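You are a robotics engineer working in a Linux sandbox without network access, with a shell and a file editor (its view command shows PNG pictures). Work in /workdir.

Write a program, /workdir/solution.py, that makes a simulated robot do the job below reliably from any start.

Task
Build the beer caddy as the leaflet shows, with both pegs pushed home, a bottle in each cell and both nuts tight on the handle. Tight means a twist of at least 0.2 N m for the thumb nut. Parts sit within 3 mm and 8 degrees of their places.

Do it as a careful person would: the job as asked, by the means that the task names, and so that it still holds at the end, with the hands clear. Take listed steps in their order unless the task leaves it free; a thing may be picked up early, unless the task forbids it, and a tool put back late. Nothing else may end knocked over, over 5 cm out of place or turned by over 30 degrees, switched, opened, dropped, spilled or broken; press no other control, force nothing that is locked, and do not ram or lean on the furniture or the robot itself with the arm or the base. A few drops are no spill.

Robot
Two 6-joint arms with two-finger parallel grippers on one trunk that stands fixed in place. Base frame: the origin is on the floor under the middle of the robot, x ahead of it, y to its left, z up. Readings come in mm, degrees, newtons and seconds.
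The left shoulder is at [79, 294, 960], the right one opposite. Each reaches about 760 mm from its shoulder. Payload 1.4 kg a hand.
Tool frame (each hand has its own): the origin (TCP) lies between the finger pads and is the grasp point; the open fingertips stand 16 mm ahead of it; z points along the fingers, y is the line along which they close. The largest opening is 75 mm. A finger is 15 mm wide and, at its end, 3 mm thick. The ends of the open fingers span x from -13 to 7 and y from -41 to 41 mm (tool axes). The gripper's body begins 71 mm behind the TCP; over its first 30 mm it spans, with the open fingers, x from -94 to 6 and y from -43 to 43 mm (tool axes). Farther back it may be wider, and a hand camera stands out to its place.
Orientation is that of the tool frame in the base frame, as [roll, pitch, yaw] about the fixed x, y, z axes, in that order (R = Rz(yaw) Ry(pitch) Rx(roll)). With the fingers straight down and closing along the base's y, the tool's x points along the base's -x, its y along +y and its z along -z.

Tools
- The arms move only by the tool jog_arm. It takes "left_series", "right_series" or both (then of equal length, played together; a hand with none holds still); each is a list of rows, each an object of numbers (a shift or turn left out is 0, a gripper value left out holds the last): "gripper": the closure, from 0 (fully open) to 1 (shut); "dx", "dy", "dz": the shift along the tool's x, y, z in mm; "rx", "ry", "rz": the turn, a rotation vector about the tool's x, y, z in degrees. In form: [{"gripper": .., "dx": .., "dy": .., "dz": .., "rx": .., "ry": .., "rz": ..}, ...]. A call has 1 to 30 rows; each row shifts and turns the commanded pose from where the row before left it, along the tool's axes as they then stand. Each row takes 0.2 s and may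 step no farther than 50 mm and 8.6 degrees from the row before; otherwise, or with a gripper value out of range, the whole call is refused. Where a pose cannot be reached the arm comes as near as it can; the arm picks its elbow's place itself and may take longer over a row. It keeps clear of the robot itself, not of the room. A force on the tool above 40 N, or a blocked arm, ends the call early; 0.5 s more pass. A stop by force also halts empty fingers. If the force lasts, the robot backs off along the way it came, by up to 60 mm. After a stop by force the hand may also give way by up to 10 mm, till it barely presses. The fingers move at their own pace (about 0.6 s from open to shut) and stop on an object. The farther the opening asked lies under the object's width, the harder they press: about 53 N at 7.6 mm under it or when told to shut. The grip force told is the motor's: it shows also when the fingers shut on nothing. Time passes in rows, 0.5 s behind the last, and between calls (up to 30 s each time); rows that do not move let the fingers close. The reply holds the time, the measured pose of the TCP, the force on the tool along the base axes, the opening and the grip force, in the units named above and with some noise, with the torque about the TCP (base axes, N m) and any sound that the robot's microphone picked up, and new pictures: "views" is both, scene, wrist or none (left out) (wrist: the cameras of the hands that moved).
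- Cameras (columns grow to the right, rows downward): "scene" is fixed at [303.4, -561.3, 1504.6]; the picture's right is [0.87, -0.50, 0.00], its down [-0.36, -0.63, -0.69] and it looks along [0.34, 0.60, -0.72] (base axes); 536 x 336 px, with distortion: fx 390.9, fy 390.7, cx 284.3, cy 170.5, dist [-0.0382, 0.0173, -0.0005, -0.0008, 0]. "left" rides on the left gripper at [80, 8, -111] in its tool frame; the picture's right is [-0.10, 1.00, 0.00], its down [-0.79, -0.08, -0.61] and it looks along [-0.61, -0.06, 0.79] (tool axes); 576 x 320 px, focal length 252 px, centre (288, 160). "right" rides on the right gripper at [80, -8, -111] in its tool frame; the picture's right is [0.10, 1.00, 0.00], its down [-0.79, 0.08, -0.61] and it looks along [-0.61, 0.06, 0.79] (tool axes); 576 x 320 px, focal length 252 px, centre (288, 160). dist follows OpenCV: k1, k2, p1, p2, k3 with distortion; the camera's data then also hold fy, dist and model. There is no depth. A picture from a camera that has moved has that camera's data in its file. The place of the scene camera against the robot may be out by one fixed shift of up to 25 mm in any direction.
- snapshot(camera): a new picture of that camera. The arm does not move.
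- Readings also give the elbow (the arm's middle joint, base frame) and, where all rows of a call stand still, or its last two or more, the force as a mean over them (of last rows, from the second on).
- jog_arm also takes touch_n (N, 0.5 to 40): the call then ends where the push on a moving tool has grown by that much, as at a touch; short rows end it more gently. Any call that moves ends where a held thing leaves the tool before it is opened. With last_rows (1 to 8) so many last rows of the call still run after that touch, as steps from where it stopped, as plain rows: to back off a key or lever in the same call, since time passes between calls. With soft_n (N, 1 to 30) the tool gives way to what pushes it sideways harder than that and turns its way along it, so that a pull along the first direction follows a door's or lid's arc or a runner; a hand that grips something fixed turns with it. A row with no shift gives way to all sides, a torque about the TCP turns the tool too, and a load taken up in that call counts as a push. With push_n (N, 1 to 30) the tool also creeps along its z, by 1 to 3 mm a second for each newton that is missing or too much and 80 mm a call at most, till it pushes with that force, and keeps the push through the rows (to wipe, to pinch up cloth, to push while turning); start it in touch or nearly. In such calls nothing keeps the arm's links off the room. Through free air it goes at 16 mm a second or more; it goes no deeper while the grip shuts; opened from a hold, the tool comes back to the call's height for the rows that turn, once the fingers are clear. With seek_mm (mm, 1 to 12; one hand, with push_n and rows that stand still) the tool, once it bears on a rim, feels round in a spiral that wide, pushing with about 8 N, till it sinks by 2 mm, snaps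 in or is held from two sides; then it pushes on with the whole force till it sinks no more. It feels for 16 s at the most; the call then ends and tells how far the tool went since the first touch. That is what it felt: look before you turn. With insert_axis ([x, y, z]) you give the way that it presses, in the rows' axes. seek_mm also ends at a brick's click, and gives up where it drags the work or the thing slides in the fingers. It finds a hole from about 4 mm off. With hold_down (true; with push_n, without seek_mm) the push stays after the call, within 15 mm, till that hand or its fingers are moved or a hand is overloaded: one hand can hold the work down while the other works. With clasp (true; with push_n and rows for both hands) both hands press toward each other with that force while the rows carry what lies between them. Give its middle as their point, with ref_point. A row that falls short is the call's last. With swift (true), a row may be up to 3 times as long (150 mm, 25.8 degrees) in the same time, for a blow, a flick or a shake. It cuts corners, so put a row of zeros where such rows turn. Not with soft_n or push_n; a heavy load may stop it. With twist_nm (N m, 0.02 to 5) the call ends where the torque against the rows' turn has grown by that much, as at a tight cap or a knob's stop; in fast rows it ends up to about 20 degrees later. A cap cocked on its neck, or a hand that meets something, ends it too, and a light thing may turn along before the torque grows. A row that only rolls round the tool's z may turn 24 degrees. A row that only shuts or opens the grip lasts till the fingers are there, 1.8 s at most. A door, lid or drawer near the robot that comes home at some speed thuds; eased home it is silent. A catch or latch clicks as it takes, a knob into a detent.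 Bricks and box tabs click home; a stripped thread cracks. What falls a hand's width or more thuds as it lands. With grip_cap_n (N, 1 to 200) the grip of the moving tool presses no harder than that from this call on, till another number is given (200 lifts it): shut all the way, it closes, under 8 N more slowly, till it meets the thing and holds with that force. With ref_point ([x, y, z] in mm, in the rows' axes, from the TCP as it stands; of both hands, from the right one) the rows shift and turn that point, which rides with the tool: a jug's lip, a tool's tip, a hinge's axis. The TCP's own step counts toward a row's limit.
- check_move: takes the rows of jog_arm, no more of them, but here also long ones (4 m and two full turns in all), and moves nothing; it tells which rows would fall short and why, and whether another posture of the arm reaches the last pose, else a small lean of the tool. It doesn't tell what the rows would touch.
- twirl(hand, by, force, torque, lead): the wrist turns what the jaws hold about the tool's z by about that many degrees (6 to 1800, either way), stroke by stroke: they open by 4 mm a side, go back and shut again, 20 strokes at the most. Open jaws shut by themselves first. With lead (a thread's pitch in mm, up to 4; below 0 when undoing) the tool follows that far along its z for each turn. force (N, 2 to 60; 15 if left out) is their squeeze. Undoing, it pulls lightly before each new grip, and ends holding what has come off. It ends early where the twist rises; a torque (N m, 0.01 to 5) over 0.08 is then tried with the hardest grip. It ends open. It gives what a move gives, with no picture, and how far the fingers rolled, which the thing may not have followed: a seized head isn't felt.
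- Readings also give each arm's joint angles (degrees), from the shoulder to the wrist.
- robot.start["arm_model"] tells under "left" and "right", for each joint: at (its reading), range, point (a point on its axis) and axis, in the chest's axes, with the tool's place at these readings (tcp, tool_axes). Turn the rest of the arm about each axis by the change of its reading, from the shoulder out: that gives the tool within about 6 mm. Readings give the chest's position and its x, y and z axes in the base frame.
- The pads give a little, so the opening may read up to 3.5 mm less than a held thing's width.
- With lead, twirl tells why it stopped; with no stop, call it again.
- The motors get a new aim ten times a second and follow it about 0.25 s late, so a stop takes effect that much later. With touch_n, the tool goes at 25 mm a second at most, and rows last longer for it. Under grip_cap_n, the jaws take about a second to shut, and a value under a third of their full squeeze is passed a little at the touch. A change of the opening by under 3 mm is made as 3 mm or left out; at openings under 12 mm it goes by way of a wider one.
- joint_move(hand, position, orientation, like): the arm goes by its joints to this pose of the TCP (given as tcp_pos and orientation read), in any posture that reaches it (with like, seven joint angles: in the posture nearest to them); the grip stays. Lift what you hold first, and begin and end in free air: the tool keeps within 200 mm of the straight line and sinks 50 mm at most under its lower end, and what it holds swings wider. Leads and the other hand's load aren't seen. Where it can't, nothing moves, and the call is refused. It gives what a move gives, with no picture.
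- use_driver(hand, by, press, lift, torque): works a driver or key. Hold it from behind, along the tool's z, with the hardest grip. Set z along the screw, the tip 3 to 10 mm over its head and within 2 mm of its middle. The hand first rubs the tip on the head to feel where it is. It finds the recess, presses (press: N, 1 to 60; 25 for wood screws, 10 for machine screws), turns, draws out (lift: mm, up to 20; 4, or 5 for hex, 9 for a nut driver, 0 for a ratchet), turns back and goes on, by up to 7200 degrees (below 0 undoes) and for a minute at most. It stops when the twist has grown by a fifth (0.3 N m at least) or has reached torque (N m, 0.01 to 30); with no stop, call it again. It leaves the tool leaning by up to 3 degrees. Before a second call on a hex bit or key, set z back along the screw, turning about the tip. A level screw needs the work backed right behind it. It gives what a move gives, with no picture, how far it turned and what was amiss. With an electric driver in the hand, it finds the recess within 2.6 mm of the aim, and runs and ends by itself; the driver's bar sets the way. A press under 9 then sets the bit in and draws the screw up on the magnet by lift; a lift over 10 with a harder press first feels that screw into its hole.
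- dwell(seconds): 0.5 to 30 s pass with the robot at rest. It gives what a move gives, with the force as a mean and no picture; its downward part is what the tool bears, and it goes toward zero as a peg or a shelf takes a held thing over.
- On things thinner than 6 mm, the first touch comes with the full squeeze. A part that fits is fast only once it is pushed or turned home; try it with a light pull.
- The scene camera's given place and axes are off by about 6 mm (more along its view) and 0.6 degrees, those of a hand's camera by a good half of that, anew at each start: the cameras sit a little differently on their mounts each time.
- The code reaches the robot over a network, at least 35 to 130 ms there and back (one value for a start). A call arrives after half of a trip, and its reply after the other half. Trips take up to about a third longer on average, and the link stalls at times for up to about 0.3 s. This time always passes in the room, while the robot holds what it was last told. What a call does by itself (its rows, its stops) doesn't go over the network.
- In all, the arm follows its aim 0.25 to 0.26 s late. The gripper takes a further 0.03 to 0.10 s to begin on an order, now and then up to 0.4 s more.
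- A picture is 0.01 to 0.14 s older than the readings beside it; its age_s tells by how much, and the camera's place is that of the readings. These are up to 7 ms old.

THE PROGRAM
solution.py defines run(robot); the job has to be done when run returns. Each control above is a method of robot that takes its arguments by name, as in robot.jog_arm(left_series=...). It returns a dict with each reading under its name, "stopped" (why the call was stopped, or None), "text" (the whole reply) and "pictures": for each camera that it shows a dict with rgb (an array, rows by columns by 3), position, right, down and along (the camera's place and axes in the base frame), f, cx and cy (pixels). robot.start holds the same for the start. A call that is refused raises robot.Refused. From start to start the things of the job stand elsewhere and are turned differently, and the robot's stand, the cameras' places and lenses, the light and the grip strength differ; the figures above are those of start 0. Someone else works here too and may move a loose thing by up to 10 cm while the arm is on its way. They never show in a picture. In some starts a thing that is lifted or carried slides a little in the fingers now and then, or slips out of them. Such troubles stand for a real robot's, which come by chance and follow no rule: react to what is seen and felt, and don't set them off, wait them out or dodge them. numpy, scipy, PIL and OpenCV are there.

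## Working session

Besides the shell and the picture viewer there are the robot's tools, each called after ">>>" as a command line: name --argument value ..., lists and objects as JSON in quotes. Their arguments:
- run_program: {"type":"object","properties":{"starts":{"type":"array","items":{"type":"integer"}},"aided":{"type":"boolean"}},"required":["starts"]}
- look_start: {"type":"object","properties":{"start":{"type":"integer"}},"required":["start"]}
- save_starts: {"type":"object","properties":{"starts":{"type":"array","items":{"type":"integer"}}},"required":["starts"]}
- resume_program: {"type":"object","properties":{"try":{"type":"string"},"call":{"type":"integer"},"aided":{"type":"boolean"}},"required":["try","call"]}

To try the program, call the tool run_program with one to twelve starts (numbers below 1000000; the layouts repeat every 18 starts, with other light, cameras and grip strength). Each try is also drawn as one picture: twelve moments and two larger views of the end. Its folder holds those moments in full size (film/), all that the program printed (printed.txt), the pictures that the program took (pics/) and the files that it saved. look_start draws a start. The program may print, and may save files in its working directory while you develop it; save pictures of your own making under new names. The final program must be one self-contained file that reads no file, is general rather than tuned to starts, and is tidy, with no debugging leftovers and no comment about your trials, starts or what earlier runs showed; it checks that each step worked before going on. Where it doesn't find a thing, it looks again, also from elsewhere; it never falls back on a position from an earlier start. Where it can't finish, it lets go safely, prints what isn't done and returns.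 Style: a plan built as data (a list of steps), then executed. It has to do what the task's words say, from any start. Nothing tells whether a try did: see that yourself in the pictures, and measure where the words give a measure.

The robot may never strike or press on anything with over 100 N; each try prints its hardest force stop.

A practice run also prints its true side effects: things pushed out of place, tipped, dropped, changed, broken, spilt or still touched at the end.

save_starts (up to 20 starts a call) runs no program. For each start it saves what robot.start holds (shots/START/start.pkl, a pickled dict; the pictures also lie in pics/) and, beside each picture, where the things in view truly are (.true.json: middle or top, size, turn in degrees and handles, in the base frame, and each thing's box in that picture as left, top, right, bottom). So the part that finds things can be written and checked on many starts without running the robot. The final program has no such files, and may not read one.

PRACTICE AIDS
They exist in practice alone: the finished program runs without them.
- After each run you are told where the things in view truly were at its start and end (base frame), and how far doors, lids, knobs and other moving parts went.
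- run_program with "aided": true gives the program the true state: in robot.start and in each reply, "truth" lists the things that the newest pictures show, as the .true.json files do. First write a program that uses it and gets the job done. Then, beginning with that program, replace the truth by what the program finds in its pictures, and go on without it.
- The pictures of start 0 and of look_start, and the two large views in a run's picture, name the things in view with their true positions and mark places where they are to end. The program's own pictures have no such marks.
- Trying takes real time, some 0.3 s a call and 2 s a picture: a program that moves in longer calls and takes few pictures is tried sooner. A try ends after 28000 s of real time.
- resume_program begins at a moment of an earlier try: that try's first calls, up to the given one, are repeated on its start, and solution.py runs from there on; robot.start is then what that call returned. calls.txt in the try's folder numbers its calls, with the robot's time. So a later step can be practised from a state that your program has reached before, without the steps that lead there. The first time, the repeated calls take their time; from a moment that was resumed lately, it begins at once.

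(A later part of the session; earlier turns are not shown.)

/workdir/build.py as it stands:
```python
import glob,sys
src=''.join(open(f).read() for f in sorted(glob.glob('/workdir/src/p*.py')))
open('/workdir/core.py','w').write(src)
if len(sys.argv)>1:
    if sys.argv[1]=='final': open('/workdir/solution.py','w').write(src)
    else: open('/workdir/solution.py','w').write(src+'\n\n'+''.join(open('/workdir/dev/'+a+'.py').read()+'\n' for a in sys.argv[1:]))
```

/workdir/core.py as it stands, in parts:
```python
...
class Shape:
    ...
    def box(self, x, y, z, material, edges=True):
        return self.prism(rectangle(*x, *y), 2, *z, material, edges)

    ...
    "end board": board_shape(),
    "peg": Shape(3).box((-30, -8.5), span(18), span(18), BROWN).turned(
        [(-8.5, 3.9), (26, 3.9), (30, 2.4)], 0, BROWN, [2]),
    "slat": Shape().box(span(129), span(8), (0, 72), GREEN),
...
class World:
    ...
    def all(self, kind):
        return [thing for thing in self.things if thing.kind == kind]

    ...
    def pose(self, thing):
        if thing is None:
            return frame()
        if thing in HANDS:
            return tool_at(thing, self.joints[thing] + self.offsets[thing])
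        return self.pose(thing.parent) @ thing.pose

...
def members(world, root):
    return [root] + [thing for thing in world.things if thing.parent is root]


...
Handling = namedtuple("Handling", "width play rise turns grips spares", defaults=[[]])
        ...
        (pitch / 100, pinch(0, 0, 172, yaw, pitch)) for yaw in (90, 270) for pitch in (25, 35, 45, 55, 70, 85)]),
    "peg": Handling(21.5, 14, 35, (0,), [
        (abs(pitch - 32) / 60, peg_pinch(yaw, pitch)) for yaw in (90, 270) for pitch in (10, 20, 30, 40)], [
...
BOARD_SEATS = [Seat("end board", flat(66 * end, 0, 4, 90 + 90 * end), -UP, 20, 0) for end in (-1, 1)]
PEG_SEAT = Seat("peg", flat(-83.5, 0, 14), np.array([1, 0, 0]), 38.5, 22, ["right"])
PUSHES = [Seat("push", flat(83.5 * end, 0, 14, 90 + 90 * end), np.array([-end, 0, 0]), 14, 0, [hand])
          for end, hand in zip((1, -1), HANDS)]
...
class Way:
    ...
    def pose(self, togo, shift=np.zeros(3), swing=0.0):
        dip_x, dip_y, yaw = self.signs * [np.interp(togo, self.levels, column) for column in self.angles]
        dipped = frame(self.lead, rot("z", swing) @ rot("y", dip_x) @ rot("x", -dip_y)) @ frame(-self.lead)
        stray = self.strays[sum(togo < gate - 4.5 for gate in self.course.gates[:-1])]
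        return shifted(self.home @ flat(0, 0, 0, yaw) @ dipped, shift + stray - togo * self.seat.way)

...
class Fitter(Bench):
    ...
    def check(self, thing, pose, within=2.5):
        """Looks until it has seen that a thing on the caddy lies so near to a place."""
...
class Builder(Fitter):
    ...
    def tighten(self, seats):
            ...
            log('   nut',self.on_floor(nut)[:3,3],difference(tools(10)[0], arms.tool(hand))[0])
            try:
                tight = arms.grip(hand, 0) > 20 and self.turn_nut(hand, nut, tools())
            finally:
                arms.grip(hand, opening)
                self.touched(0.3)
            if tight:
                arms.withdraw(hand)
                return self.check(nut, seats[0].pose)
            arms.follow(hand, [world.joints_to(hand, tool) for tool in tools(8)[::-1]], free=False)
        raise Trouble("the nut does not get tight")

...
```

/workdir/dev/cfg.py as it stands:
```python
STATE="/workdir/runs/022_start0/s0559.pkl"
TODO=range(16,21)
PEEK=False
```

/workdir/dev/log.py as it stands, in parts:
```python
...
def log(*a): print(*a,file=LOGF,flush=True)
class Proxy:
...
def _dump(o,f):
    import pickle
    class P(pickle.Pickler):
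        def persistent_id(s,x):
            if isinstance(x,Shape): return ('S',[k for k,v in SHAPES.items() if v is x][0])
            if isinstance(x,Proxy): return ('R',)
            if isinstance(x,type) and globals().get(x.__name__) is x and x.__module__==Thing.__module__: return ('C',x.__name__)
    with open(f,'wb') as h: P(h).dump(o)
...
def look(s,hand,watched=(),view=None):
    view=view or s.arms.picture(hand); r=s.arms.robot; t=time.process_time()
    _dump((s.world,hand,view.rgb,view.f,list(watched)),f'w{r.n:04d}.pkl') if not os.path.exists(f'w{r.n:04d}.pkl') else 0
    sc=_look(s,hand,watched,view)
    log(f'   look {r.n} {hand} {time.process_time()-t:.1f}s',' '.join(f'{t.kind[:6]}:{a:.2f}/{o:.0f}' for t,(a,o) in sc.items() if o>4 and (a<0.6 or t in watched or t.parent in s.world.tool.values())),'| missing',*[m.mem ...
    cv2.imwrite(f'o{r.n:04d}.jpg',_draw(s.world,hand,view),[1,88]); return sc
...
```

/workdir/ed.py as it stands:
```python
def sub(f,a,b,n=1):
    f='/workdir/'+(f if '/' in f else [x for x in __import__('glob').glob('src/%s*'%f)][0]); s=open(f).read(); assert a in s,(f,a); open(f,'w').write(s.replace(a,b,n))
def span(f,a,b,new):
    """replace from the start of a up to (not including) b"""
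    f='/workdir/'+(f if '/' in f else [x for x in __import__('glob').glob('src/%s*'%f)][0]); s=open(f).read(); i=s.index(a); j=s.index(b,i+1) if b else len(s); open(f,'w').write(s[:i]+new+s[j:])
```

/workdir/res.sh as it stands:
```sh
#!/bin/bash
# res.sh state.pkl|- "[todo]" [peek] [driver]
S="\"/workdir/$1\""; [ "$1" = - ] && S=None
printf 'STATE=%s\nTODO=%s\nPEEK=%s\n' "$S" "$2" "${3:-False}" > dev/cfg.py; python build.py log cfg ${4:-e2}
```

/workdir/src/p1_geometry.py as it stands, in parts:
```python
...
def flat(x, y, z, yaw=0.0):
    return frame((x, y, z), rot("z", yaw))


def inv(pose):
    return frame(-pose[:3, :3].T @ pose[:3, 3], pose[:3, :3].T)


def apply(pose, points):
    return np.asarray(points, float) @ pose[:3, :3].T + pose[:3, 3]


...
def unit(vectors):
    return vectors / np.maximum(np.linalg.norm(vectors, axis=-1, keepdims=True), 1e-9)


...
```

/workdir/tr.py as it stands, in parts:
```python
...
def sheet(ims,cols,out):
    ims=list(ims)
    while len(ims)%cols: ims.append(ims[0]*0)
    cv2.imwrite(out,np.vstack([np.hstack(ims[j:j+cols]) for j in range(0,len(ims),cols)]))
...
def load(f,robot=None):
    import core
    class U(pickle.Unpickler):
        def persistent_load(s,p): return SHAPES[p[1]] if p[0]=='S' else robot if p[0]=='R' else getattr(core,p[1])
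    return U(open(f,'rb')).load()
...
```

View /workdir/runs/027_start0/film.png

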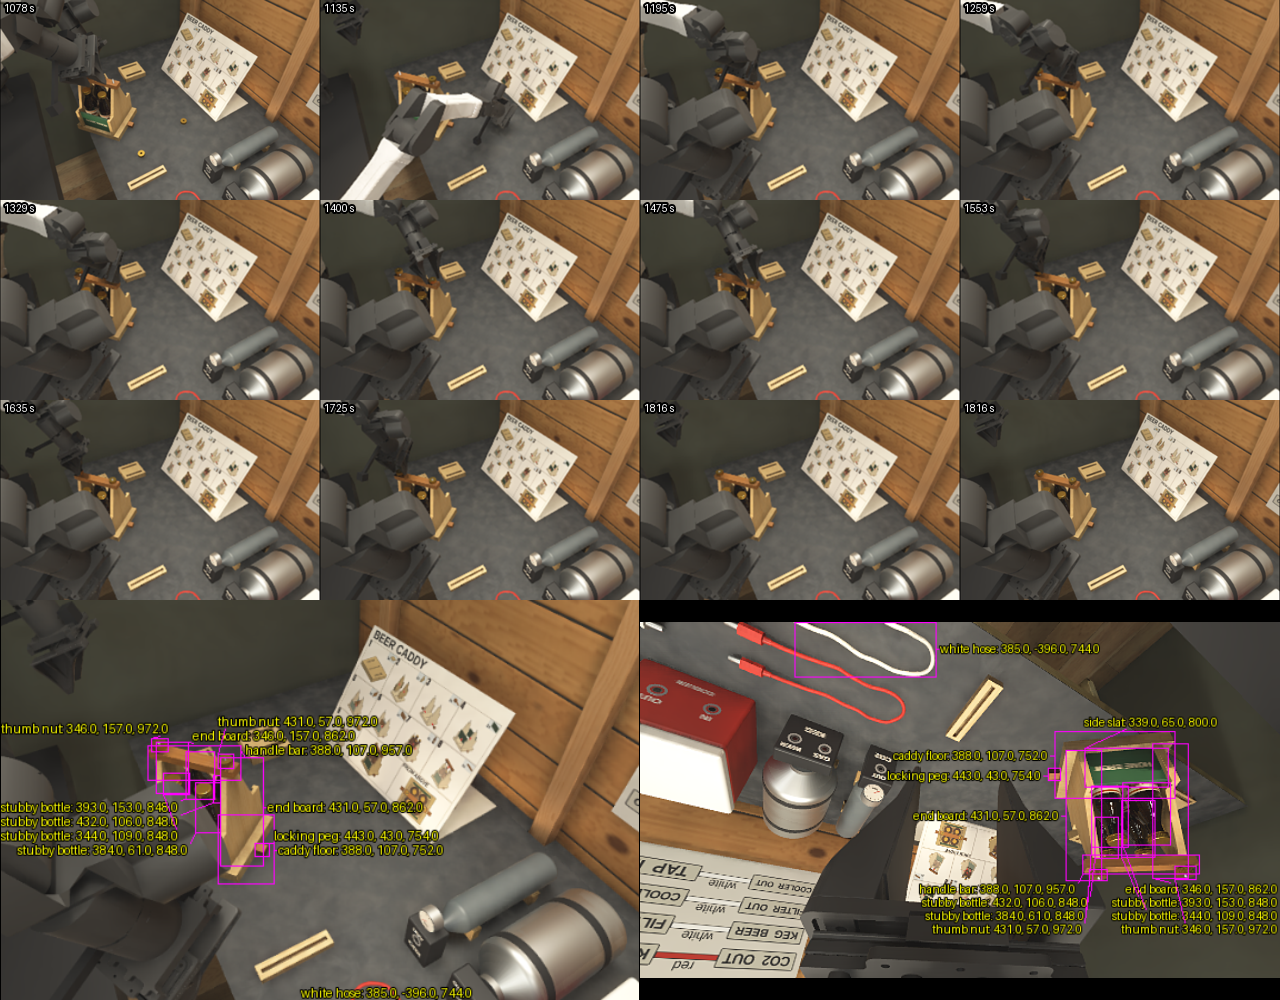

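```bash
cd /workdir && export OMP_NUM_THREADS=1; ls runs/020_start0 | grep -vE "^[ow]0" | head -20; cat > m8.py <<'E'
from tr import *
import sys
out=[]
for run in sys.argv[1].split(','):
  for f in sorted(glob.glob(f'runs/{run}/w*.pkl')):
    w,hand,rgb,fo,watched=load(f)
    if not w.all('floor'): continue
    fl=w.all('floor')[0]; cam=w.pose(w.camera[hand])
    for peg in [t for t in members(w,fl) if t.kind=='peg' and abs(t.pose[0,3])<88]:
        p=apply(w.pose(peg),[-8.5,0,0]); P=apply(inv(cam),p); u=P[:2]/P[2]*fo+[288,160]
        side=abs(unit(p-cam[:3,3])@w.pose(peg)[:3,0]); front=(cam[:3,3]-p)@w.pose(peg)[:3,0]
        if P[2]>0 and (u>20).all() and (u<[556,300]).all() and side<0.25 and front<3:
            S=7*P[2]/fo; M=np.array([[-S,0,150+S*u[0]],[0,-S,150+S*u[1]]]); im=cv2.warpAffine(rgb[:,:,::-1],M,(300,300),flags=cv2.INTER_CUBIC)
            cv2.putText(im,'%s %.1f'%(f[-8:-4],peg.pose[0,3]),(4,18),0,0.6,(0,255,255),2); out.append((P[2],im))
out.sort(key=lambda e:e[0]); print(len(out),[round(e[0]) for e in out[:12]]); sheet([e[1] for e in out[:12]],4,'v/a.png')
E
python m8.py 021_start0,022_start0
```

```text
arm.pkl
calls.txt
film
film.png
log.txt
pics
printed.txt
solution.py
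13 [237, 238, 238, 258, 263, 264, 278, 588, 590, 591, 592, 592]
```

View /workdir/v/a.png

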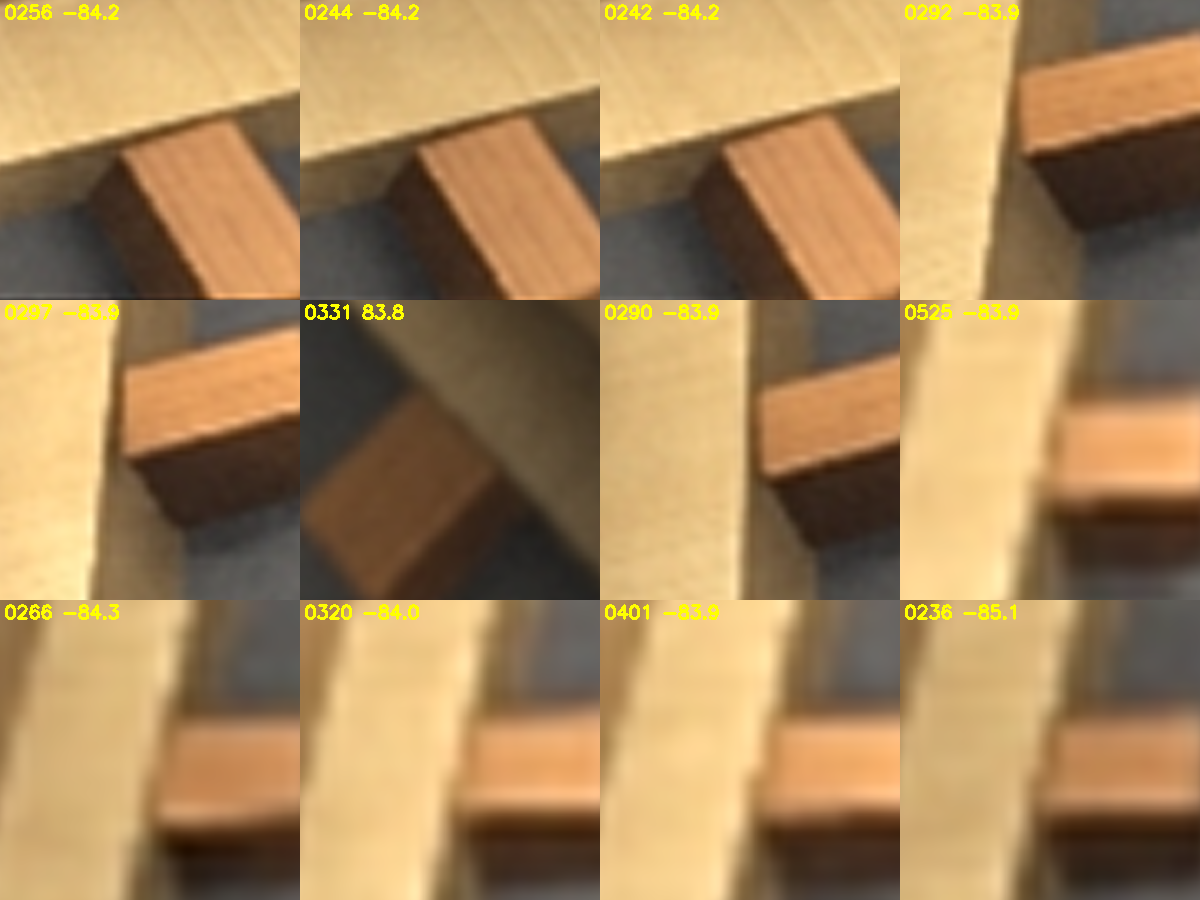

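```bash
cd /workdir && export OMP_NUM_THREADS=1; df -h . | tail -1; du -sh runs runs/027_start0 runs/027_start0/pics; python - <<'E'
from ed import *
sub('p2','box((-30, -8.5), span(18)','box((-30, -8), span(18)')
sub('p2','[(-8.5, 3.9), (26, 3.9)','[(-8, 3.9), (26, 3.9)')
sub('p8','-19.25','-19',5)
sub('p8','Handling(21.5, 14','Handling(22, 14')
sub('p8','flat(-83.5, 0, 14), np.array([1, 0, 0]), 38.5, 22','flat(-84, 0, 14), np.array([1, 0, 0]), 38, 22')
sub('p8','flat(83.5 * end','flat(84 * end')
sub('pa','(38.5,)','(38,)')
sub('pb','return self.check(nut, seats[0].pose)','return self.check(nut, seats[0].pose, 3.0)')
sub('dev/log.py',"    _dump((s.world,hand,view.rgb,view.f,list(watched)),f'w{r.n:04d}.pkl') if not os.path.exists(f'w{r.n:04d}.pkl') else 0\n","    _dump((s.world,hand,view.rgb,view.f,list(watched)),f'w{r.n:04d}.pkl') if not os.path.exists(f'w{r.n:04d}.pkl') and not (len(watched) and watched[0].kind=='nut' and watched[0].seat) else 0\n")
E
./res.sh - "range(21)"
```

```text
/dev/vda        252G  2.6G   79G   4% /
734M	runs
```

>>> run_program --starts '[1,2,3,4,5,6,7,8]'

```text
start 1: the program ran to its end; ended at 1173 s after 636 calls; force stops 0; side effects: cd peg1 on the floor; picture: runs/028_start1/film.png
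truly, at the start (base frame, mm): caddy floor middle [647.0, 84.0, 752.0], turned -75.0 degrees; end board middle [645.0, 372.0, 862.0], turned -90.0 degrees; locking peg middle [511.0, -90.0, 749.0], turned -111.0 degrees; side slat middle [410.0, 320.0, 780.0], turned -90.0 degrees; end board middle [645.0, 308.0, 862.0], turned 90.0 degrees; locking peg middle [449.0, 14.0, 749.0], turned -89.0 degrees; side slat middle [462.0, 320.0, 780.0], turned -90.0 degrees; notched divider middle [465.0, -205.0, 780.0], turned 0.0 degrees; forked divider middle [514.0, 320.0, 776.0], turned -90.0 degrees; handle bar middle [501.0, 106.0, 748.0], turned -89.0 degrees; stubby bottle middle [689.0, -102.0, 824.0], turned -46.0 degrees; stubby bottle middle [594.0, -101.0, 824.0], turned 37.0 degrees; stubby bottle middle [405.0, -110.0, 824.0], turned 89.0 degrees; stubby bottle middle [600.0, -209.0, 824.0], turned -105.0 degrees; thumb nut middle [447.0, 204.0, 747.0], turned -86.0 degrees; thumb nut middle [371.0, 63.0, 747.0], turned -31.0 degrees
truly, at the end (base frame, mm): caddy floor middle [420.0, 125.0, 752.0], turned 132.0 degrees; end board middle [464.0, 76.0, 863.0], turned 132.0 degrees; locking peg middle [476.0, 62.0, 754.0], turned 34.0 degrees; side slat middle [410.0, 320.0, 780.0], turned -90.0 degrees; end board middle [377.0, 174.0, 862.0], turned -48.0 degrees; locking peg middle [306.0, 49.0, 9.0], turned -1.0 degrees; side slat middle [462.0, 320.0, 780.0], turned -90.0 degrees; notched divider middle [465.0, -205.0, 780.0], turned 0.0 degrees; forked divider middle [514.0, 320.0, 776.0], turned -90.0 degrees; handle bar middle [476.0, 463.0, 748.0], turned 20.0 degrees; stubby bottle middle [689.0, -102.0, 824.0], turned -46.0 degrees; stubby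 bottle middle [681.0, 224.0, 824.0], turned 59.0 degrees; stubby bottle middle [608.0, 446.0, 824.0], turned 149.0 degrees; stubby bottle middle [600.0, -209.0, 824.0], turned -105.0 degrees; thumb nut middle [405.0, -60.0, 747.0], turned -148.0 degrees; thumb nut middle [456.0, -85.0, 747.0], turned -63.0 degrees
0: the handle is not where it was
5: the fingers shut to 17.0 mm instead of holding the peg
5: the fingers shut to 17.0 mm instead of holding the peg
5: the fingers shut to 17.0 mm instead of holding the peg
6: the peg is not seen at its place
6: the peg is not seen at its place
6: the peg is not seen at its place
6: the peg is not seen at its place
6: the peg is not seen at its place
6: the peg is not seen at its place
6: the peg is not seen at its place
6: the peg is not seen at its place
GAVE UP at 6
real 1440 cpu 173

start 2: the program ran to its end; ended at 1149 s after 572 calls; force stops 0; side effects: cd bottle2 is still touched; picture: runs/028_start2/film.png
truly, at the start (base frame, mm): caddy floor middle [535.0, 9.0, 752.0], turned -177.0 degrees; end board middle [595.0, 272.0, 862.0], turned -90.0 degrees; locking peg middle [474.0, -229.0, 749.0], turned -107.0 degrees; side slat middle [360.0, 220.0, 780.0], turned -90.0 degrees; end board middle [595.0, 208.0, 862.0], turned 90.0 degrees; locking peg middle [403.0, -201.0, 749.0], turned -63.0 degrees; side slat middle [412.0, 220.0, 780.0], turned -90.0 degrees; notched divider middle [415.0, -305.0, 780.0], turned 0.0 degrees; forked divider middle [464.0, 220.0, 776.0], turned -90.0 degrees; handle bar middle [402.0, -116.0, 748.0], turned 179.0 degrees; stubby bottle middle [649.0, -204.0, 824.0], turned -34.0 degrees; stubby bottle middle [634.0, -344.0, 824.0], turned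 -158.0 degrees; stubby bottle middle [549.0, -174.0, 824.0], turned -92.0 degrees; stubby bottle middle [549.0, -336.0, 824.0], turned 92.0 degrees; thumb nut middle [539.0, -239.0, 747.0], turned 119.0 degrees; thumb nut middle [368.0, 23.0, 747.0], turned -7.0 degrees
truly, at the end (base frame, mm): caddy floor middle [430.0, -34.0, 752.0], turned -48.0 degrees; end board middle [474.0, -84.0, 862.0], turned 132.0 degrees; locking peg middle [486.0, -97.0, 754.0], turned -137.0 degrees; side slat middle [477.0, 9.0, 800.0], turned -48.0 degrees; end board middle [385.0, 15.0, 863.0], turned -48.0 degrees; locking peg middle [372.0, 28.0, 754.0], turned 35.0 degrees; side slat middle [381.0, -77.0, 800.0], turned -48.0 degrees; notched divider middle [429.0, -35.0, 792.0], turned 42.0 degrees; forked divider middle [429.0, -35.0, 796.0], turned -48.0 degrees; handle bar middle [450.0, 345.0, 748.0], turned -174.0 degrees; stubby bottle middle [649.0, -204.0, 824.0], turned -34.0 degrees; stubby bottle middle [634.0, -344.0, 824.0], turned -158.0 degrees; stubby bottle middle [513.0, -16.0, 972.0], turned -147.0 degrees; stubby bottle middle [549.0, -336.0, 824.0], turned 92.0 degrees; thumb nut middle [539.0, -239.0, 747.0], turned 119.0 degrees; thumb nut middle [342.0, -133.0, 747.0], turned -26.0 degrees
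5: the peg is not where it was
11: an arm was stopped: stopped in row 8 (left hand): the arm was blocked; the commanded pose is now the measured one
11: an arm was stopped: stopped in row 3 (left hand): the arm was blocked; the commanded pose is now the measured one
11: an arm was stopped: stopped in row 3 (left hand): the arm was blocked; the commanded pose is now the measured one
11: an arm was stopped: stopped in row 11 (left hand): the arm was blocked; the commanded pose is now the measured one
11: the bottle does not go into its place
11: joint 4 at its end (1 is at the shoulder)
11: there is no place to which the bottle can be moved
11: the left hand can't bring the bottle to its place as it holds it
GAVE UP at 11
real 1734 cpu 158

start 3: the program ran to its end; ended at 505 s after 260 calls; force stops 0; side effects: none; picture: runs/028_start3/film.png
truly, at the start (base frame, mm): caddy floor middle [495.0, 50.0, 752.0], turned -156.0 degrees; end board middle [545.0, 322.0, 862.0], turned -90.0 degrees; locking peg middle [430.0, -194.0, 749.0], turned -113.0 degrees; side slat middle [310.0, 270.0, 780.0], turned -90.0 degrees; end board middle [545.0, 258.0, 862.0], turned 90.0 degrees; locking peg middle [408.0, -114.0, 749.0], turned -86.0 degrees; side slat middle [362.0, 270.0, 780.0], turned -90.0 degrees; notched divider middle [365.0, -255.0, 780.0], turned 0.0 degrees; forked divider middle [414.0, 270.0, 776.0], turned -90.0 degrees; handle bar middle [337.0, 79.0, 748.0], turned -88.0 degrees; stubby bottle middle [607.0, -161.0, 824.0], turned 74.0 degrees; stubby bottle middle [580.0, -282.0, 824.0], turned 100.0 degrees; stubby bottle middle [516.0, -113.0, 824.0], turned -138.0 degrees; stubby bottle middle [499.0, -202.0,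 824.0], turned 94.0 degrees; thumb nut middle [315.0, -149.0, 747.0], turned 165.0 degrees; thumb nut middle [317.0, -312.0, 747.0], turned 44.0 degrees
truly, at the end (base frame, mm): caddy floor middle [397.0, -1.0, 752.0], turned 120.0 degrees; end board middle [430.0, -58.0, 863.0], turned 120.0 degrees; locking peg middle [345.0, 90.0, 753.0], turned 45.0 degrees; side slat middle [310.0, 270.0, 780.0], turned -90.0 degrees; end board middle [363.0, 56.0, 862.0], turned -60.0 degrees; locking peg middle [360.0, -175.0, 749.0], turned -145.0 degrees; side slat middle [362.0, 270.0, 780.0], turned -90.0 degrees; notched divider middle [365.0, -255.0, 780.0], turned 0.0 degrees; forked divider middle [414.0, 270.0, 776.0], turned -90.0 degrees; handle bar middle [512.0, 391.0, 748.0], turned 11.0 degrees; stubby bottle middle [607.0, -161.0, 824.0], turned 74.0 degrees; stubby bottle middle [580.0, -282.0, 824.0], turned 100.0 degrees; stubby bottle middle [551.0, 125.0, 824.0], turned -115.0 degrees; stubby bottle middle [568.0, -19.0, 824.0], turned 110.0 degrees; thumb nut middle [315.0, -149.0, 747.0], turned 165.0 degrees; thumb nut middle [317.0, -312.0, 747.0], turned 44.0 degrees
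4: the peg is not where it was
5: the peg is not where it was
5: there is no place to which the peg can be moved
5: there is no place to which the peg can be moved
5: there is no place to which the peg can be moved
5: there is no place to which the peg can be moved
5: there is no place to which the peg can be moved
5: there is no place to which the peg can be moved
5: there is no place to which the peg can be moved
GAVE UP at 5
real 760 cpu 117

start 4: the program ran to its end; ended at 858 s after 499 calls; force stops 0; side effects: none; picture: runs/028_start4/film.png
truly, at the start (base frame, mm): caddy floor middle [449.0, 117.0, 752.0], turned -98.0 degrees; end board middle [545.0, 372.0, 862.0], turned -90.0 degrees; locking peg middle [299.0, 26.0, 749.0], turned -123.0 degrees; side slat middle [310.0, 320.0, 780.0], turned -90.0 degrees; end board middle [545.0, 308.0, 862.0], turned 90.0 degrees; locking peg middle [309.0, -75.0, 749.0], turned -93.0 degrees; side slat middle [362.0, 320.0, 780.0], turned -90.0 degrees; notched divider middle [365.0, -205.0, 780.0], turned 0.0 degrees; forked divider middle [414.0, 320.0, 776.0], turned -90.0 degrees; handle bar middle [271.0, -219.0, 748.0], turned -89.0 degrees; stubby bottle middle [621.0, 115.0, 824.0], turned 10.0 degrees; stubby bottle middle [621.0, -67.0, 824.0], turned -50.0 degrees; stubby bottle middle [515.0, -244.0, 824.0], turned 151.0 degrees; stubby bottle middle [502.0, -56.0, 824.0], turned 178.0 degrees; thumb nut middle [440.0, -155.0, 747.0], turned 151.0 degrees; thumb nut middle [420.0, -19.0, 747.0], turned -131.0 degrees
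truly, at the end (base frame, mm): caddy floor middle [385.0, 6.0, 752.0], turned 119.0 degrees; end board middle [417.0, -51.0, 863.0], turned 119.0 degrees; locking peg middle [425.0, -68.0, 754.0], turned -143.0 degrees; side slat middle [310.0, 320.0, 780.0], turned -90.0 degrees; end board middle [352.0, 63.0, 862.0], turned -61.0 degrees; locking peg middle [344.0, 80.0, 754.0], turned -143.0 degrees; side slat middle [362.0, 320.0, 780.0], turned -90.0 degrees; notched divider middle [365.0, -205.0, 780.0], turned 0.0 degrees; forked divider middle [414.0, 320.0, 776.0], turned -90.0 degrees; handle bar middle [271.0, -219.0, 748.0], turned -89.0 degrees; stubby bottle middle [621.0, 115.0, 824.0], turned 10.0 degrees; stubby bottle middle [558.0, 1.0, 824.0], turned -39.0 degrees; stubby bottle middle [651.0, -180.0, 824.0], turned 160.0 degrees; stubby bottle middle [569.0, 200.0, 824.0], turned -167.0 degrees; thumb nut middle [440.0, -155.0, 747.0], turned 151.0 degrees; thumb nut middle [337.0, 443.0, 747.0], turned -62.0 degrees
0: the peg is not where it was
5: the fingers shut to 0.0 mm instead of holding the peg
6: an arm was stopped: stopped in row 3 (left hand): the arm was blocked (hand on something outside); the commanded pose is now the measured one
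6: an arm was stopped: stopped in row 3 (left hand): the arm was blocked (hand on something outside); the commanded pose is now the measured one
6: an arm was stopped: stopped in row 3 (left hand): the arm was blocked (hand on something outside); the commanded pose is now the measured one
6: an arm was stopped: stopped in row 3 (left hand): the arm was blocked (hand on something outside); the commanded pose is now the measured one
6: an arm was stopped: stopped in row 3 (left hand): the arm was blocked; the commanded pose is now the measured one
6: an arm was stopped: stopped in row 4 (left hand): the arm was blocked (hand on something outside); the commanded pose is now the measured one
6: an arm was stopped: stopped in row 3 (left hand): the arm was blocked; the commanded pose is now the measured one
6: an arm was stopped: stopped in row 3 (left hand): the arm was blocked (hand on something outside); the commanded pose is now the measured one
GAVE UP at 6
real 1123 cpu 127

start 5: the program ran to its end; ended at 807 s after 473 calls; force stops 0; side effects: none; picture: runs/028_start5/film.png
truly, at the start (base frame, mm): caddy floor middle [493.0, 26.0, 752.0], turned 6.0 degrees; end board middle [495.0, 322.0, 862.0], turned -90.0 degrees; locking peg middle [361.0, -168.0, 749.0], turned -93.0 degrees; side slat middle [260.0, 270.0, 780.0], turned -90.0 degrees; end board middle [495.0, 258.0, 862.0], turned 90.0 degrees; locking peg middle [302.0, -178.0, 749.0], turned -65.0 degrees; side slat middle [312.0, 270.0, 780.0], turned -90.0 degrees; notched divider middle [315.0, -255.0, 780.0], turned 0.0 degrees; forked divider middle [364.0, 270.0, 776.0], turned -90.0 degrees; handle bar middle [326.0, 17.0, 748.0], turned -70.0 degrees;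 stubby bottle middle [552.0, -110.0, 824.0], turned 85.0 degrees; stubby bottle middle [550.0, -218.0, 824.0], turned -106.0 degrees; stubby bottle middle [448.0, -114.0, 824.0], turned 88.0 degrees; stubby bottle middle [438.0, -200.0, 824.0], turned 61.0 degrees; thumb nut middle [462.0, 192.0, 747.0], turned 103.0 degrees; thumb nut middle [239.0, 45.0, 747.0], turned -110.0 degrees
truly, at the end (base frame, mm): caddy floor middle [387.0, 0.0, 752.0], turned 130.0 degrees; end board middle [429.0, -51.0, 863.0], turned 130.0 degrees; locking peg middle [441.0, -65.0, 754.0], turned -133.0 degrees; side slat middle [260.0, 270.0, 780.0], turned -90.0 degrees; end board middle [345.0, 50.0, 862.0], turned -50.0 degrees; locking peg middle [333.0, 64.0, 754.0], turned 32.0 degrees; side slat middle [312.0, 270.0, 780.0], turned -90.0 degrees; notched divider middle [315.0, -255.0, 780.0], turned 0.0 degrees; forked divider middle [364.0, 270.0, 776.0], turned -90.0 degrees; handle bar middle [246.0, -117.0, 748.0], turned -91.0 degrees; stubby bottle middle [597.0, -17.0, 824.0], turned 96.0 degrees; stubby bottle middle [481.0, -266.0, 824.0], turned -101.0 degrees; stubby bottle middle [595.0, 186.0, 824.0], turned 137.0 degrees; stubby bottle middle [535.0, 93.0, 824.0], turned 76.0 degrees; thumb nut middle [462.0, 192.0, 747.0], turned 103.0 degrees; thumb nut middle [239.0, 45.0, 747.0], turned -110.0 degrees
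0: the fingers shut to 0.0 mm instead of holding the floor
3: an arm was stopped: stopped in row 6 (right hand): the held thing left the tool; the commanded pose is now the measured one
6: a bottle was in the way
6: an arm was stopped: stopped in row 3 (left hand): the arm was blocked (hand on something outside); the commanded pose is now the measured one
6: an arm was stopped: stopped in row 3 (left hand): the arm was blocked (hand on something outside); the commanded pose is now the measured one
6: an arm was stopped: stopped in row 3 (left hand): the arm was blocked (hand on something outside); the commanded pose is now the measured one
6: an arm was stopped: stopped in row 3 (left hand): the arm was blocked (hand on something outside); the commanded pose is now the measured one
6: an arm was stopped: stopped in row 3 (left hand): the arm was blocked (hand on something outside); the commanded pose is now the measured one
6: an arm was stopped: stopped in row 3 (left hand): the arm was blocked (hand on something outside); the commanded pose is now the measured one
6: an arm was stopped: stopped in row 3 (left hand): the arm was blocked (hand on something outside); the commanded pose is now the measured one
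GAVE UP at 6
real 1135 cpu 140

start 6: the program ran to its end; ended at 857 s after 477 calls; force stops 0; side effects: none; picture: runs/028_start6/film.png
truly, at the start (base frame, mm): caddy floor middle [599.0, -48.0, 752.0], turned -91.0 degrees; end board middle [645.0, 272.0, 862.0], turned -90.0 degrees; locking peg middle [546.0, -201.0, 749.0], turned -105.0 degrees; side slat middle [410.0, 220.0, 780.0], turned -90.0 degrees; end board middle [645.0, 208.0, 862.0], turned 90.0 degrees; locking peg middle [485.0, -221.0, 749.0], turned -67.0 degrees; side slat middle [462.0, 220.0, 780.0], turned -90.0 degrees; notched divider middle [465.0, -305.0, 780.0], turned 0.0 degrees; forked divider middle [514.0, 220.0, 776.0], turned -90.0 degrees; handle bar middle [471.0, 22.0, 748.0], turned 102.0 degrees; stubby bottle middle [710.0, -188.0, 824.0], turned 90.0 degrees; stubby bottle middle [736.0, -71.0, 824.0], turned 11.0 degrees; stubby bottle middle [627.0, -282.0, 824.0], turned 27.0 degrees; stubby bottle middle [405.0, -195.0, 824.0], turned 124.0 degrees; thumb nut middle [484.0, -396.0, 747.0], turned 67.0 degrees; thumb nut middle [446.0, -105.0, 747.0], turned 68.0 degrees
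truly, at the end (base frame, mm): caddy floor middle [444.0, -12.0, 752.0], turned 119.0 degrees; end board middle [476.0, -70.0, 863.0], turned 119.0 degrees; locking peg middle [485.0, -86.0, 754.0], turned -144.0 degrees; side slat middle [410.0, 220.0, 780.0], turned -90.0 degrees; end board middle [412.0, 45.0, 862.0], turned -61.0 degrees; locking peg middle [403.0, 61.0, 754.0], turned -144.0 degrees; side slat middle [462.0, 220.0, 780.0], turned -90.0 degrees; notched divider middle [465.0, -305.0, 780.0], turned 0.0 degrees; forked divider middle [514.0, 220.0, 776.0], turned -90.0 degrees; handle bar middle [455.0, -209.0, 748.0], turned -38.0 degrees; stubby bottle middle [710.0, -188.0, 824.0], turned 90.0 degrees; stubby bottle middle [736.0, -71.0, 824.0], turned 11.0 degrees; stubby bottle middle [627.0, -282.0, 824.0], turned 27.0 degrees; stubby bottle middle [613.0, 340.0, 824.0], turned -174.0 degrees; thumb nut middle [484.0, -396.0, 747.0], turned 67.0 degrees; thumb nut middle [593.0, -343.0, 747.0], turned 65.0 degrees
4: there is no place to which the handle can be moved
4: there is no place to which the handle can be moved
4: there is no place to which the handle can be moved
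6: an arm was stopped: stopped in row 3 (left hand): the arm was blocked (hand on something outside); the commanded pose is now the measured one
6: an arm was stopped: stopped in row 3 (left hand): the arm was blocked (hand on something outside); the commanded pose is now the measured one
6: an arm was stopped: stopped in row 3 (left hand): the arm was blocked (hand on something outside); the commanded pose is now the measured one
6: an arm was stopped: stopped in row 3 (left hand): the arm was blocked (hand on something outside); the commanded pose is now the measured one
6: an arm was stopped: stopped in row 4 (left hand): the arm was blocked; the commanded pose is now the measured one
6: an arm was stopped: stopped in row 3 (left hand): the arm was blocked (hand on something outside); the commanded pose is now the measured one
6: an arm was stopped: stopped in row 3 (left hand): the arm was blocked (hand on something outside); the commanded pose is now the measured one
6: an arm was stopped: stopped in row 3 (left hand): the arm was blocked (hand on something outside); the commanded pose is now the measured one
GAVE UP at 6
real 1212 cpu 228

start 7: the program ran to its end; ended at 523 s after 299 calls; force stops 0; side effects: none; picture: runs/028_start7/film.png
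truly, at the start (base frame, mm): caddy floor middle [476.0, 120.0, 752.0], turned 83.0 degrees; end board middle [495.0, 422.0, 862.0], turned -90.0 degrees; locking peg middle [271.0, 57.0, 749.0], turned -103.0 degrees; side slat middle [260.0, 370.0, 780.0], turned -90.0 degrees; end board middle [495.0, 358.0, 862.0], turned 90.0 degrees; locking peg middle [268.0, -63.0, 749.0], turned -54.0 degrees; side slat middle [312.0, 370.0, 780.0], turned -90.0 degrees; notched divider middle [315.0, -155.0, 780.0], turned 0.0 degrees; forked divider middle [364.0, 370.0, 776.0], turned -90.0 degrees; handle bar middle [506.0, 282.0, 748.0], turned 18.0 degrees; stubby bottle middle [299.0, 180.0, 824.0], turned 9.0 degrees; stubby bottle middle [259.0, -205.0, 824.0], turned -94.0 degrees; stubby bottle middle [558.0, -161.0, 824.0], turned -78.0 degrees; stubby bottle middle [515.0, -43.0, 824.0], turned -9.0 degrees; thumb nut middle [351.0, 31.0, 747.0], turned -45.0 degrees; thumb nut middle [403.0, -19.0, 747.0], turned -4.0 degrees
truly, at the end (base frame, mm): caddy floor middle [388.0, 159.0, 752.0], turned -44.0 degrees; end board middle [435.0, 113.0, 862.0], turned 136.0 degrees; locking peg middle [267.0, 58.0, 749.0], turned -102.0 degrees; side slat middle [260.0, 370.0, 780.0], turned -90.0 degrees; end board middle [341.0, 205.0, 863.0], turned -44.0 degrees; locking peg middle [306.0, 235.0, 752.0], turned -38.0 degrees; side slat middle [312.0, 370.0, 780.0], turned -90.0 degrees; notched divider middle [315.0, -155.0, 780.0], turned 0.0 degrees; forked divider middle [364.0, 370.0, 776.0], turned -90.0 degrees; handle bar middle [551.0, 296.0, 748.0], turned -2.0 degrees; stubby bottle middle [435.0, 503.0, 824.0], turned 73.0 degrees; stubby bottle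 middle [259.0, -205.0, 824.0], turned -94.0 degrees; stubby bottle middle [558.0, -161.0, 824.0], turned -78.0 degrees; stubby bottle middle [587.0, 130.0, 824.0], turned 5.0 degrees; thumb nut middle [340.0, -17.0, 747.0], turned 58.0 degrees; thumb nut middle [403.0, -19.0, 747.0], turned -4.0 degrees
5: the fingers shut to 17.0 mm instead of holding the peg
5: the fingers shut to 17.0 mm instead of holding the peg
5: the fingers shut to 17.0 mm instead of holding the peg
5: the fingers shut to 17.0 mm instead of holding the peg
5: the fingers shut to 17.0 mm instead of holding the peg
5: the fingers shut to 17.0 mm instead of holding the peg
5: the fingers shut to 17.0 mm instead of holding the peg
5: the fingers shut to 17.0 mm instead of holding the peg
GAVE UP at 5
real 739 cpu 93

start 8: the program ran to its end; ended at 429 s after 234 calls; force stops 0; side effects: none; picture: runs/028_start8/film.png
truly, at the start (base frame, mm): caddy floor middle [478.0, 12.0, 752.0], turned 89.0 degrees; end board middle [545.0, 272.0, 862.0], turned -90.0 degrees; locking peg middle [409.0, -142.0, 749.0], turned -85.0 degrees; side slat middle [310.0, 220.0, 780.0], turned -90.0 degrees; end board middle [545.0, 208.0, 862.0], turned 90.0 degrees; locking peg middle [368.0, -243.0, 749.0], turned -95.0 degrees; side slat middle [362.0, 220.0, 780.0], turned -90.0 degrees; notched divider middle [365.0, -305.0, 780.0], turned 0.0 degrees; forked divider middle [414.0, 220.0, 776.0], turned -90.0 degrees; handle bar middle [307.0, -163.0, 748.0], turned 106.0 degrees; stubby bottle middle [589.0, -200.0, 824.0], turned 139.0 degrees; stubby bottle middle [577.0, -313.0, 824.0], turned -108.0 degrees; stubby bottle middle [476.0, -210.0, 824.0], turned -9.0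 degrees; stubby bottle middle [488.0, -339.0, 824.0], turned 170.0 degrees; thumb nut middle [623.0, -98.0, 747.0], turned 26.0 degrees; thumb nut middle [340.0, -352.0, 747.0], turned 17.0 degrees
truly, at the end (base frame, mm): caddy floor middle [379.0, -20.0, 752.0], turned 123.0 degrees; end board middle [343.0, 35.0, 862.0], turned -57.0 degrees; locking peg middle [405.0, -216.0, 749.0], turned -86.0 degrees; side slat middle [310.0, 220.0, 780.0], turned -90.0 degrees; end board middle [414.0, -76.0, 863.0], turned 123.0 degrees; locking peg middle [374.0, -241.0, 749.0], turned -91.0 degrees; side slat middle [362.0, 220.0, 780.0], turned -90.0 degrees; notched divider middle [365.0, -305.0, 780.0], turned 0.0 degrees; forked divider middle [414.0, 220.0, 776.0], turned -90.0 degrees; handle bar middle [379.0, 348.0, 748.0], turned -174.0 degrees; stubby bottle middle [589.0, -200.0, 824.0], turned 139.0 degrees; stubby bottle middle [577.0, -313.0, 824.0], turned -108.0 degrees; stubby bottle middle [623.0, 136.0, 824.0], turned 66.0 degrees; stubby bottle middle [488.0, -339.0, 824.0], turned 170.0 degrees; thumb nut middle [623.0, -98.0, 747.0], turned 26.0 degrees; thumb nut middle [340.0, -352.0, 747.0], turned 17.0 degrees
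3: the fingers shut to 17.0 mm instead of holding the peg
3: the fingers shut to 17.0 mm instead of holding the peg
3: the fingers shut to 17.0 mm instead of holding the peg
3: the fingers shut to 17.0 mm instead of holding the peg
3: the fingers shut to 17.0 mm instead of holding the peg
3: the peg is not where it was
3: the peg is not where it was
3: the peg is not where it was
GAVE UP at 3
real 698 cpu 141
```

```bash
cd /workdir && ls && ls runs | tail -20 && wc -l src/*.py
```

```text
__pycache__
an1.py
armmodel.py
base0.py
build.py
cal1.pkl
cal1.py
cal2.pkl
cal2.py
cal3.py
cal_shapes.py
core.py
crop.py
dev
ed.py
f1.py
f2.py
f3.py
f4.py
g1.py
g2.py
g3.py
g4.py
g5.py
g6.py
g7.py
g8.py
k1.py
k2.py
k3.py
k4.py
k5.py
k6.py
k7.py
kin0.py
lay.py
lg.sh
m2.py
m3.py
m4.py
m5.py
m6.py
m7.py
m8.py
mk
mock.py
mont.py
pics
res.sh
runs
sh.py
shots
solution.py
src
start0
t1.py
t2.py
t3.py
t4.py
t5.py
t6.py
t7.py
t8.py
t9.py
tr.py
up.py
v
016_start0
017_start0
018_start0
019_start0
020_start0
021_start0
022_start0
023_start0
024_start0
025_start0
026_start0
027_start0
028_start1
028_start2
028_start3
028_start4
028_start5
028_start6
028_start7
028_start8
   198 src/p1_geometry.py
   207 src/p2_shapes.py
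   211 src/p3_sight.py
   234 src/p4_world.py
   227 src/p5_finding.py
   290 src/p6_planning.py
   150 src/p7_motion.py
   304 src/p8_handling.py
   245 src/p9_bench.py
   217 src/pa_fitting.py
   146 src/pb_finishing.py
    35 src/pc_plan.py
  2464 total
```

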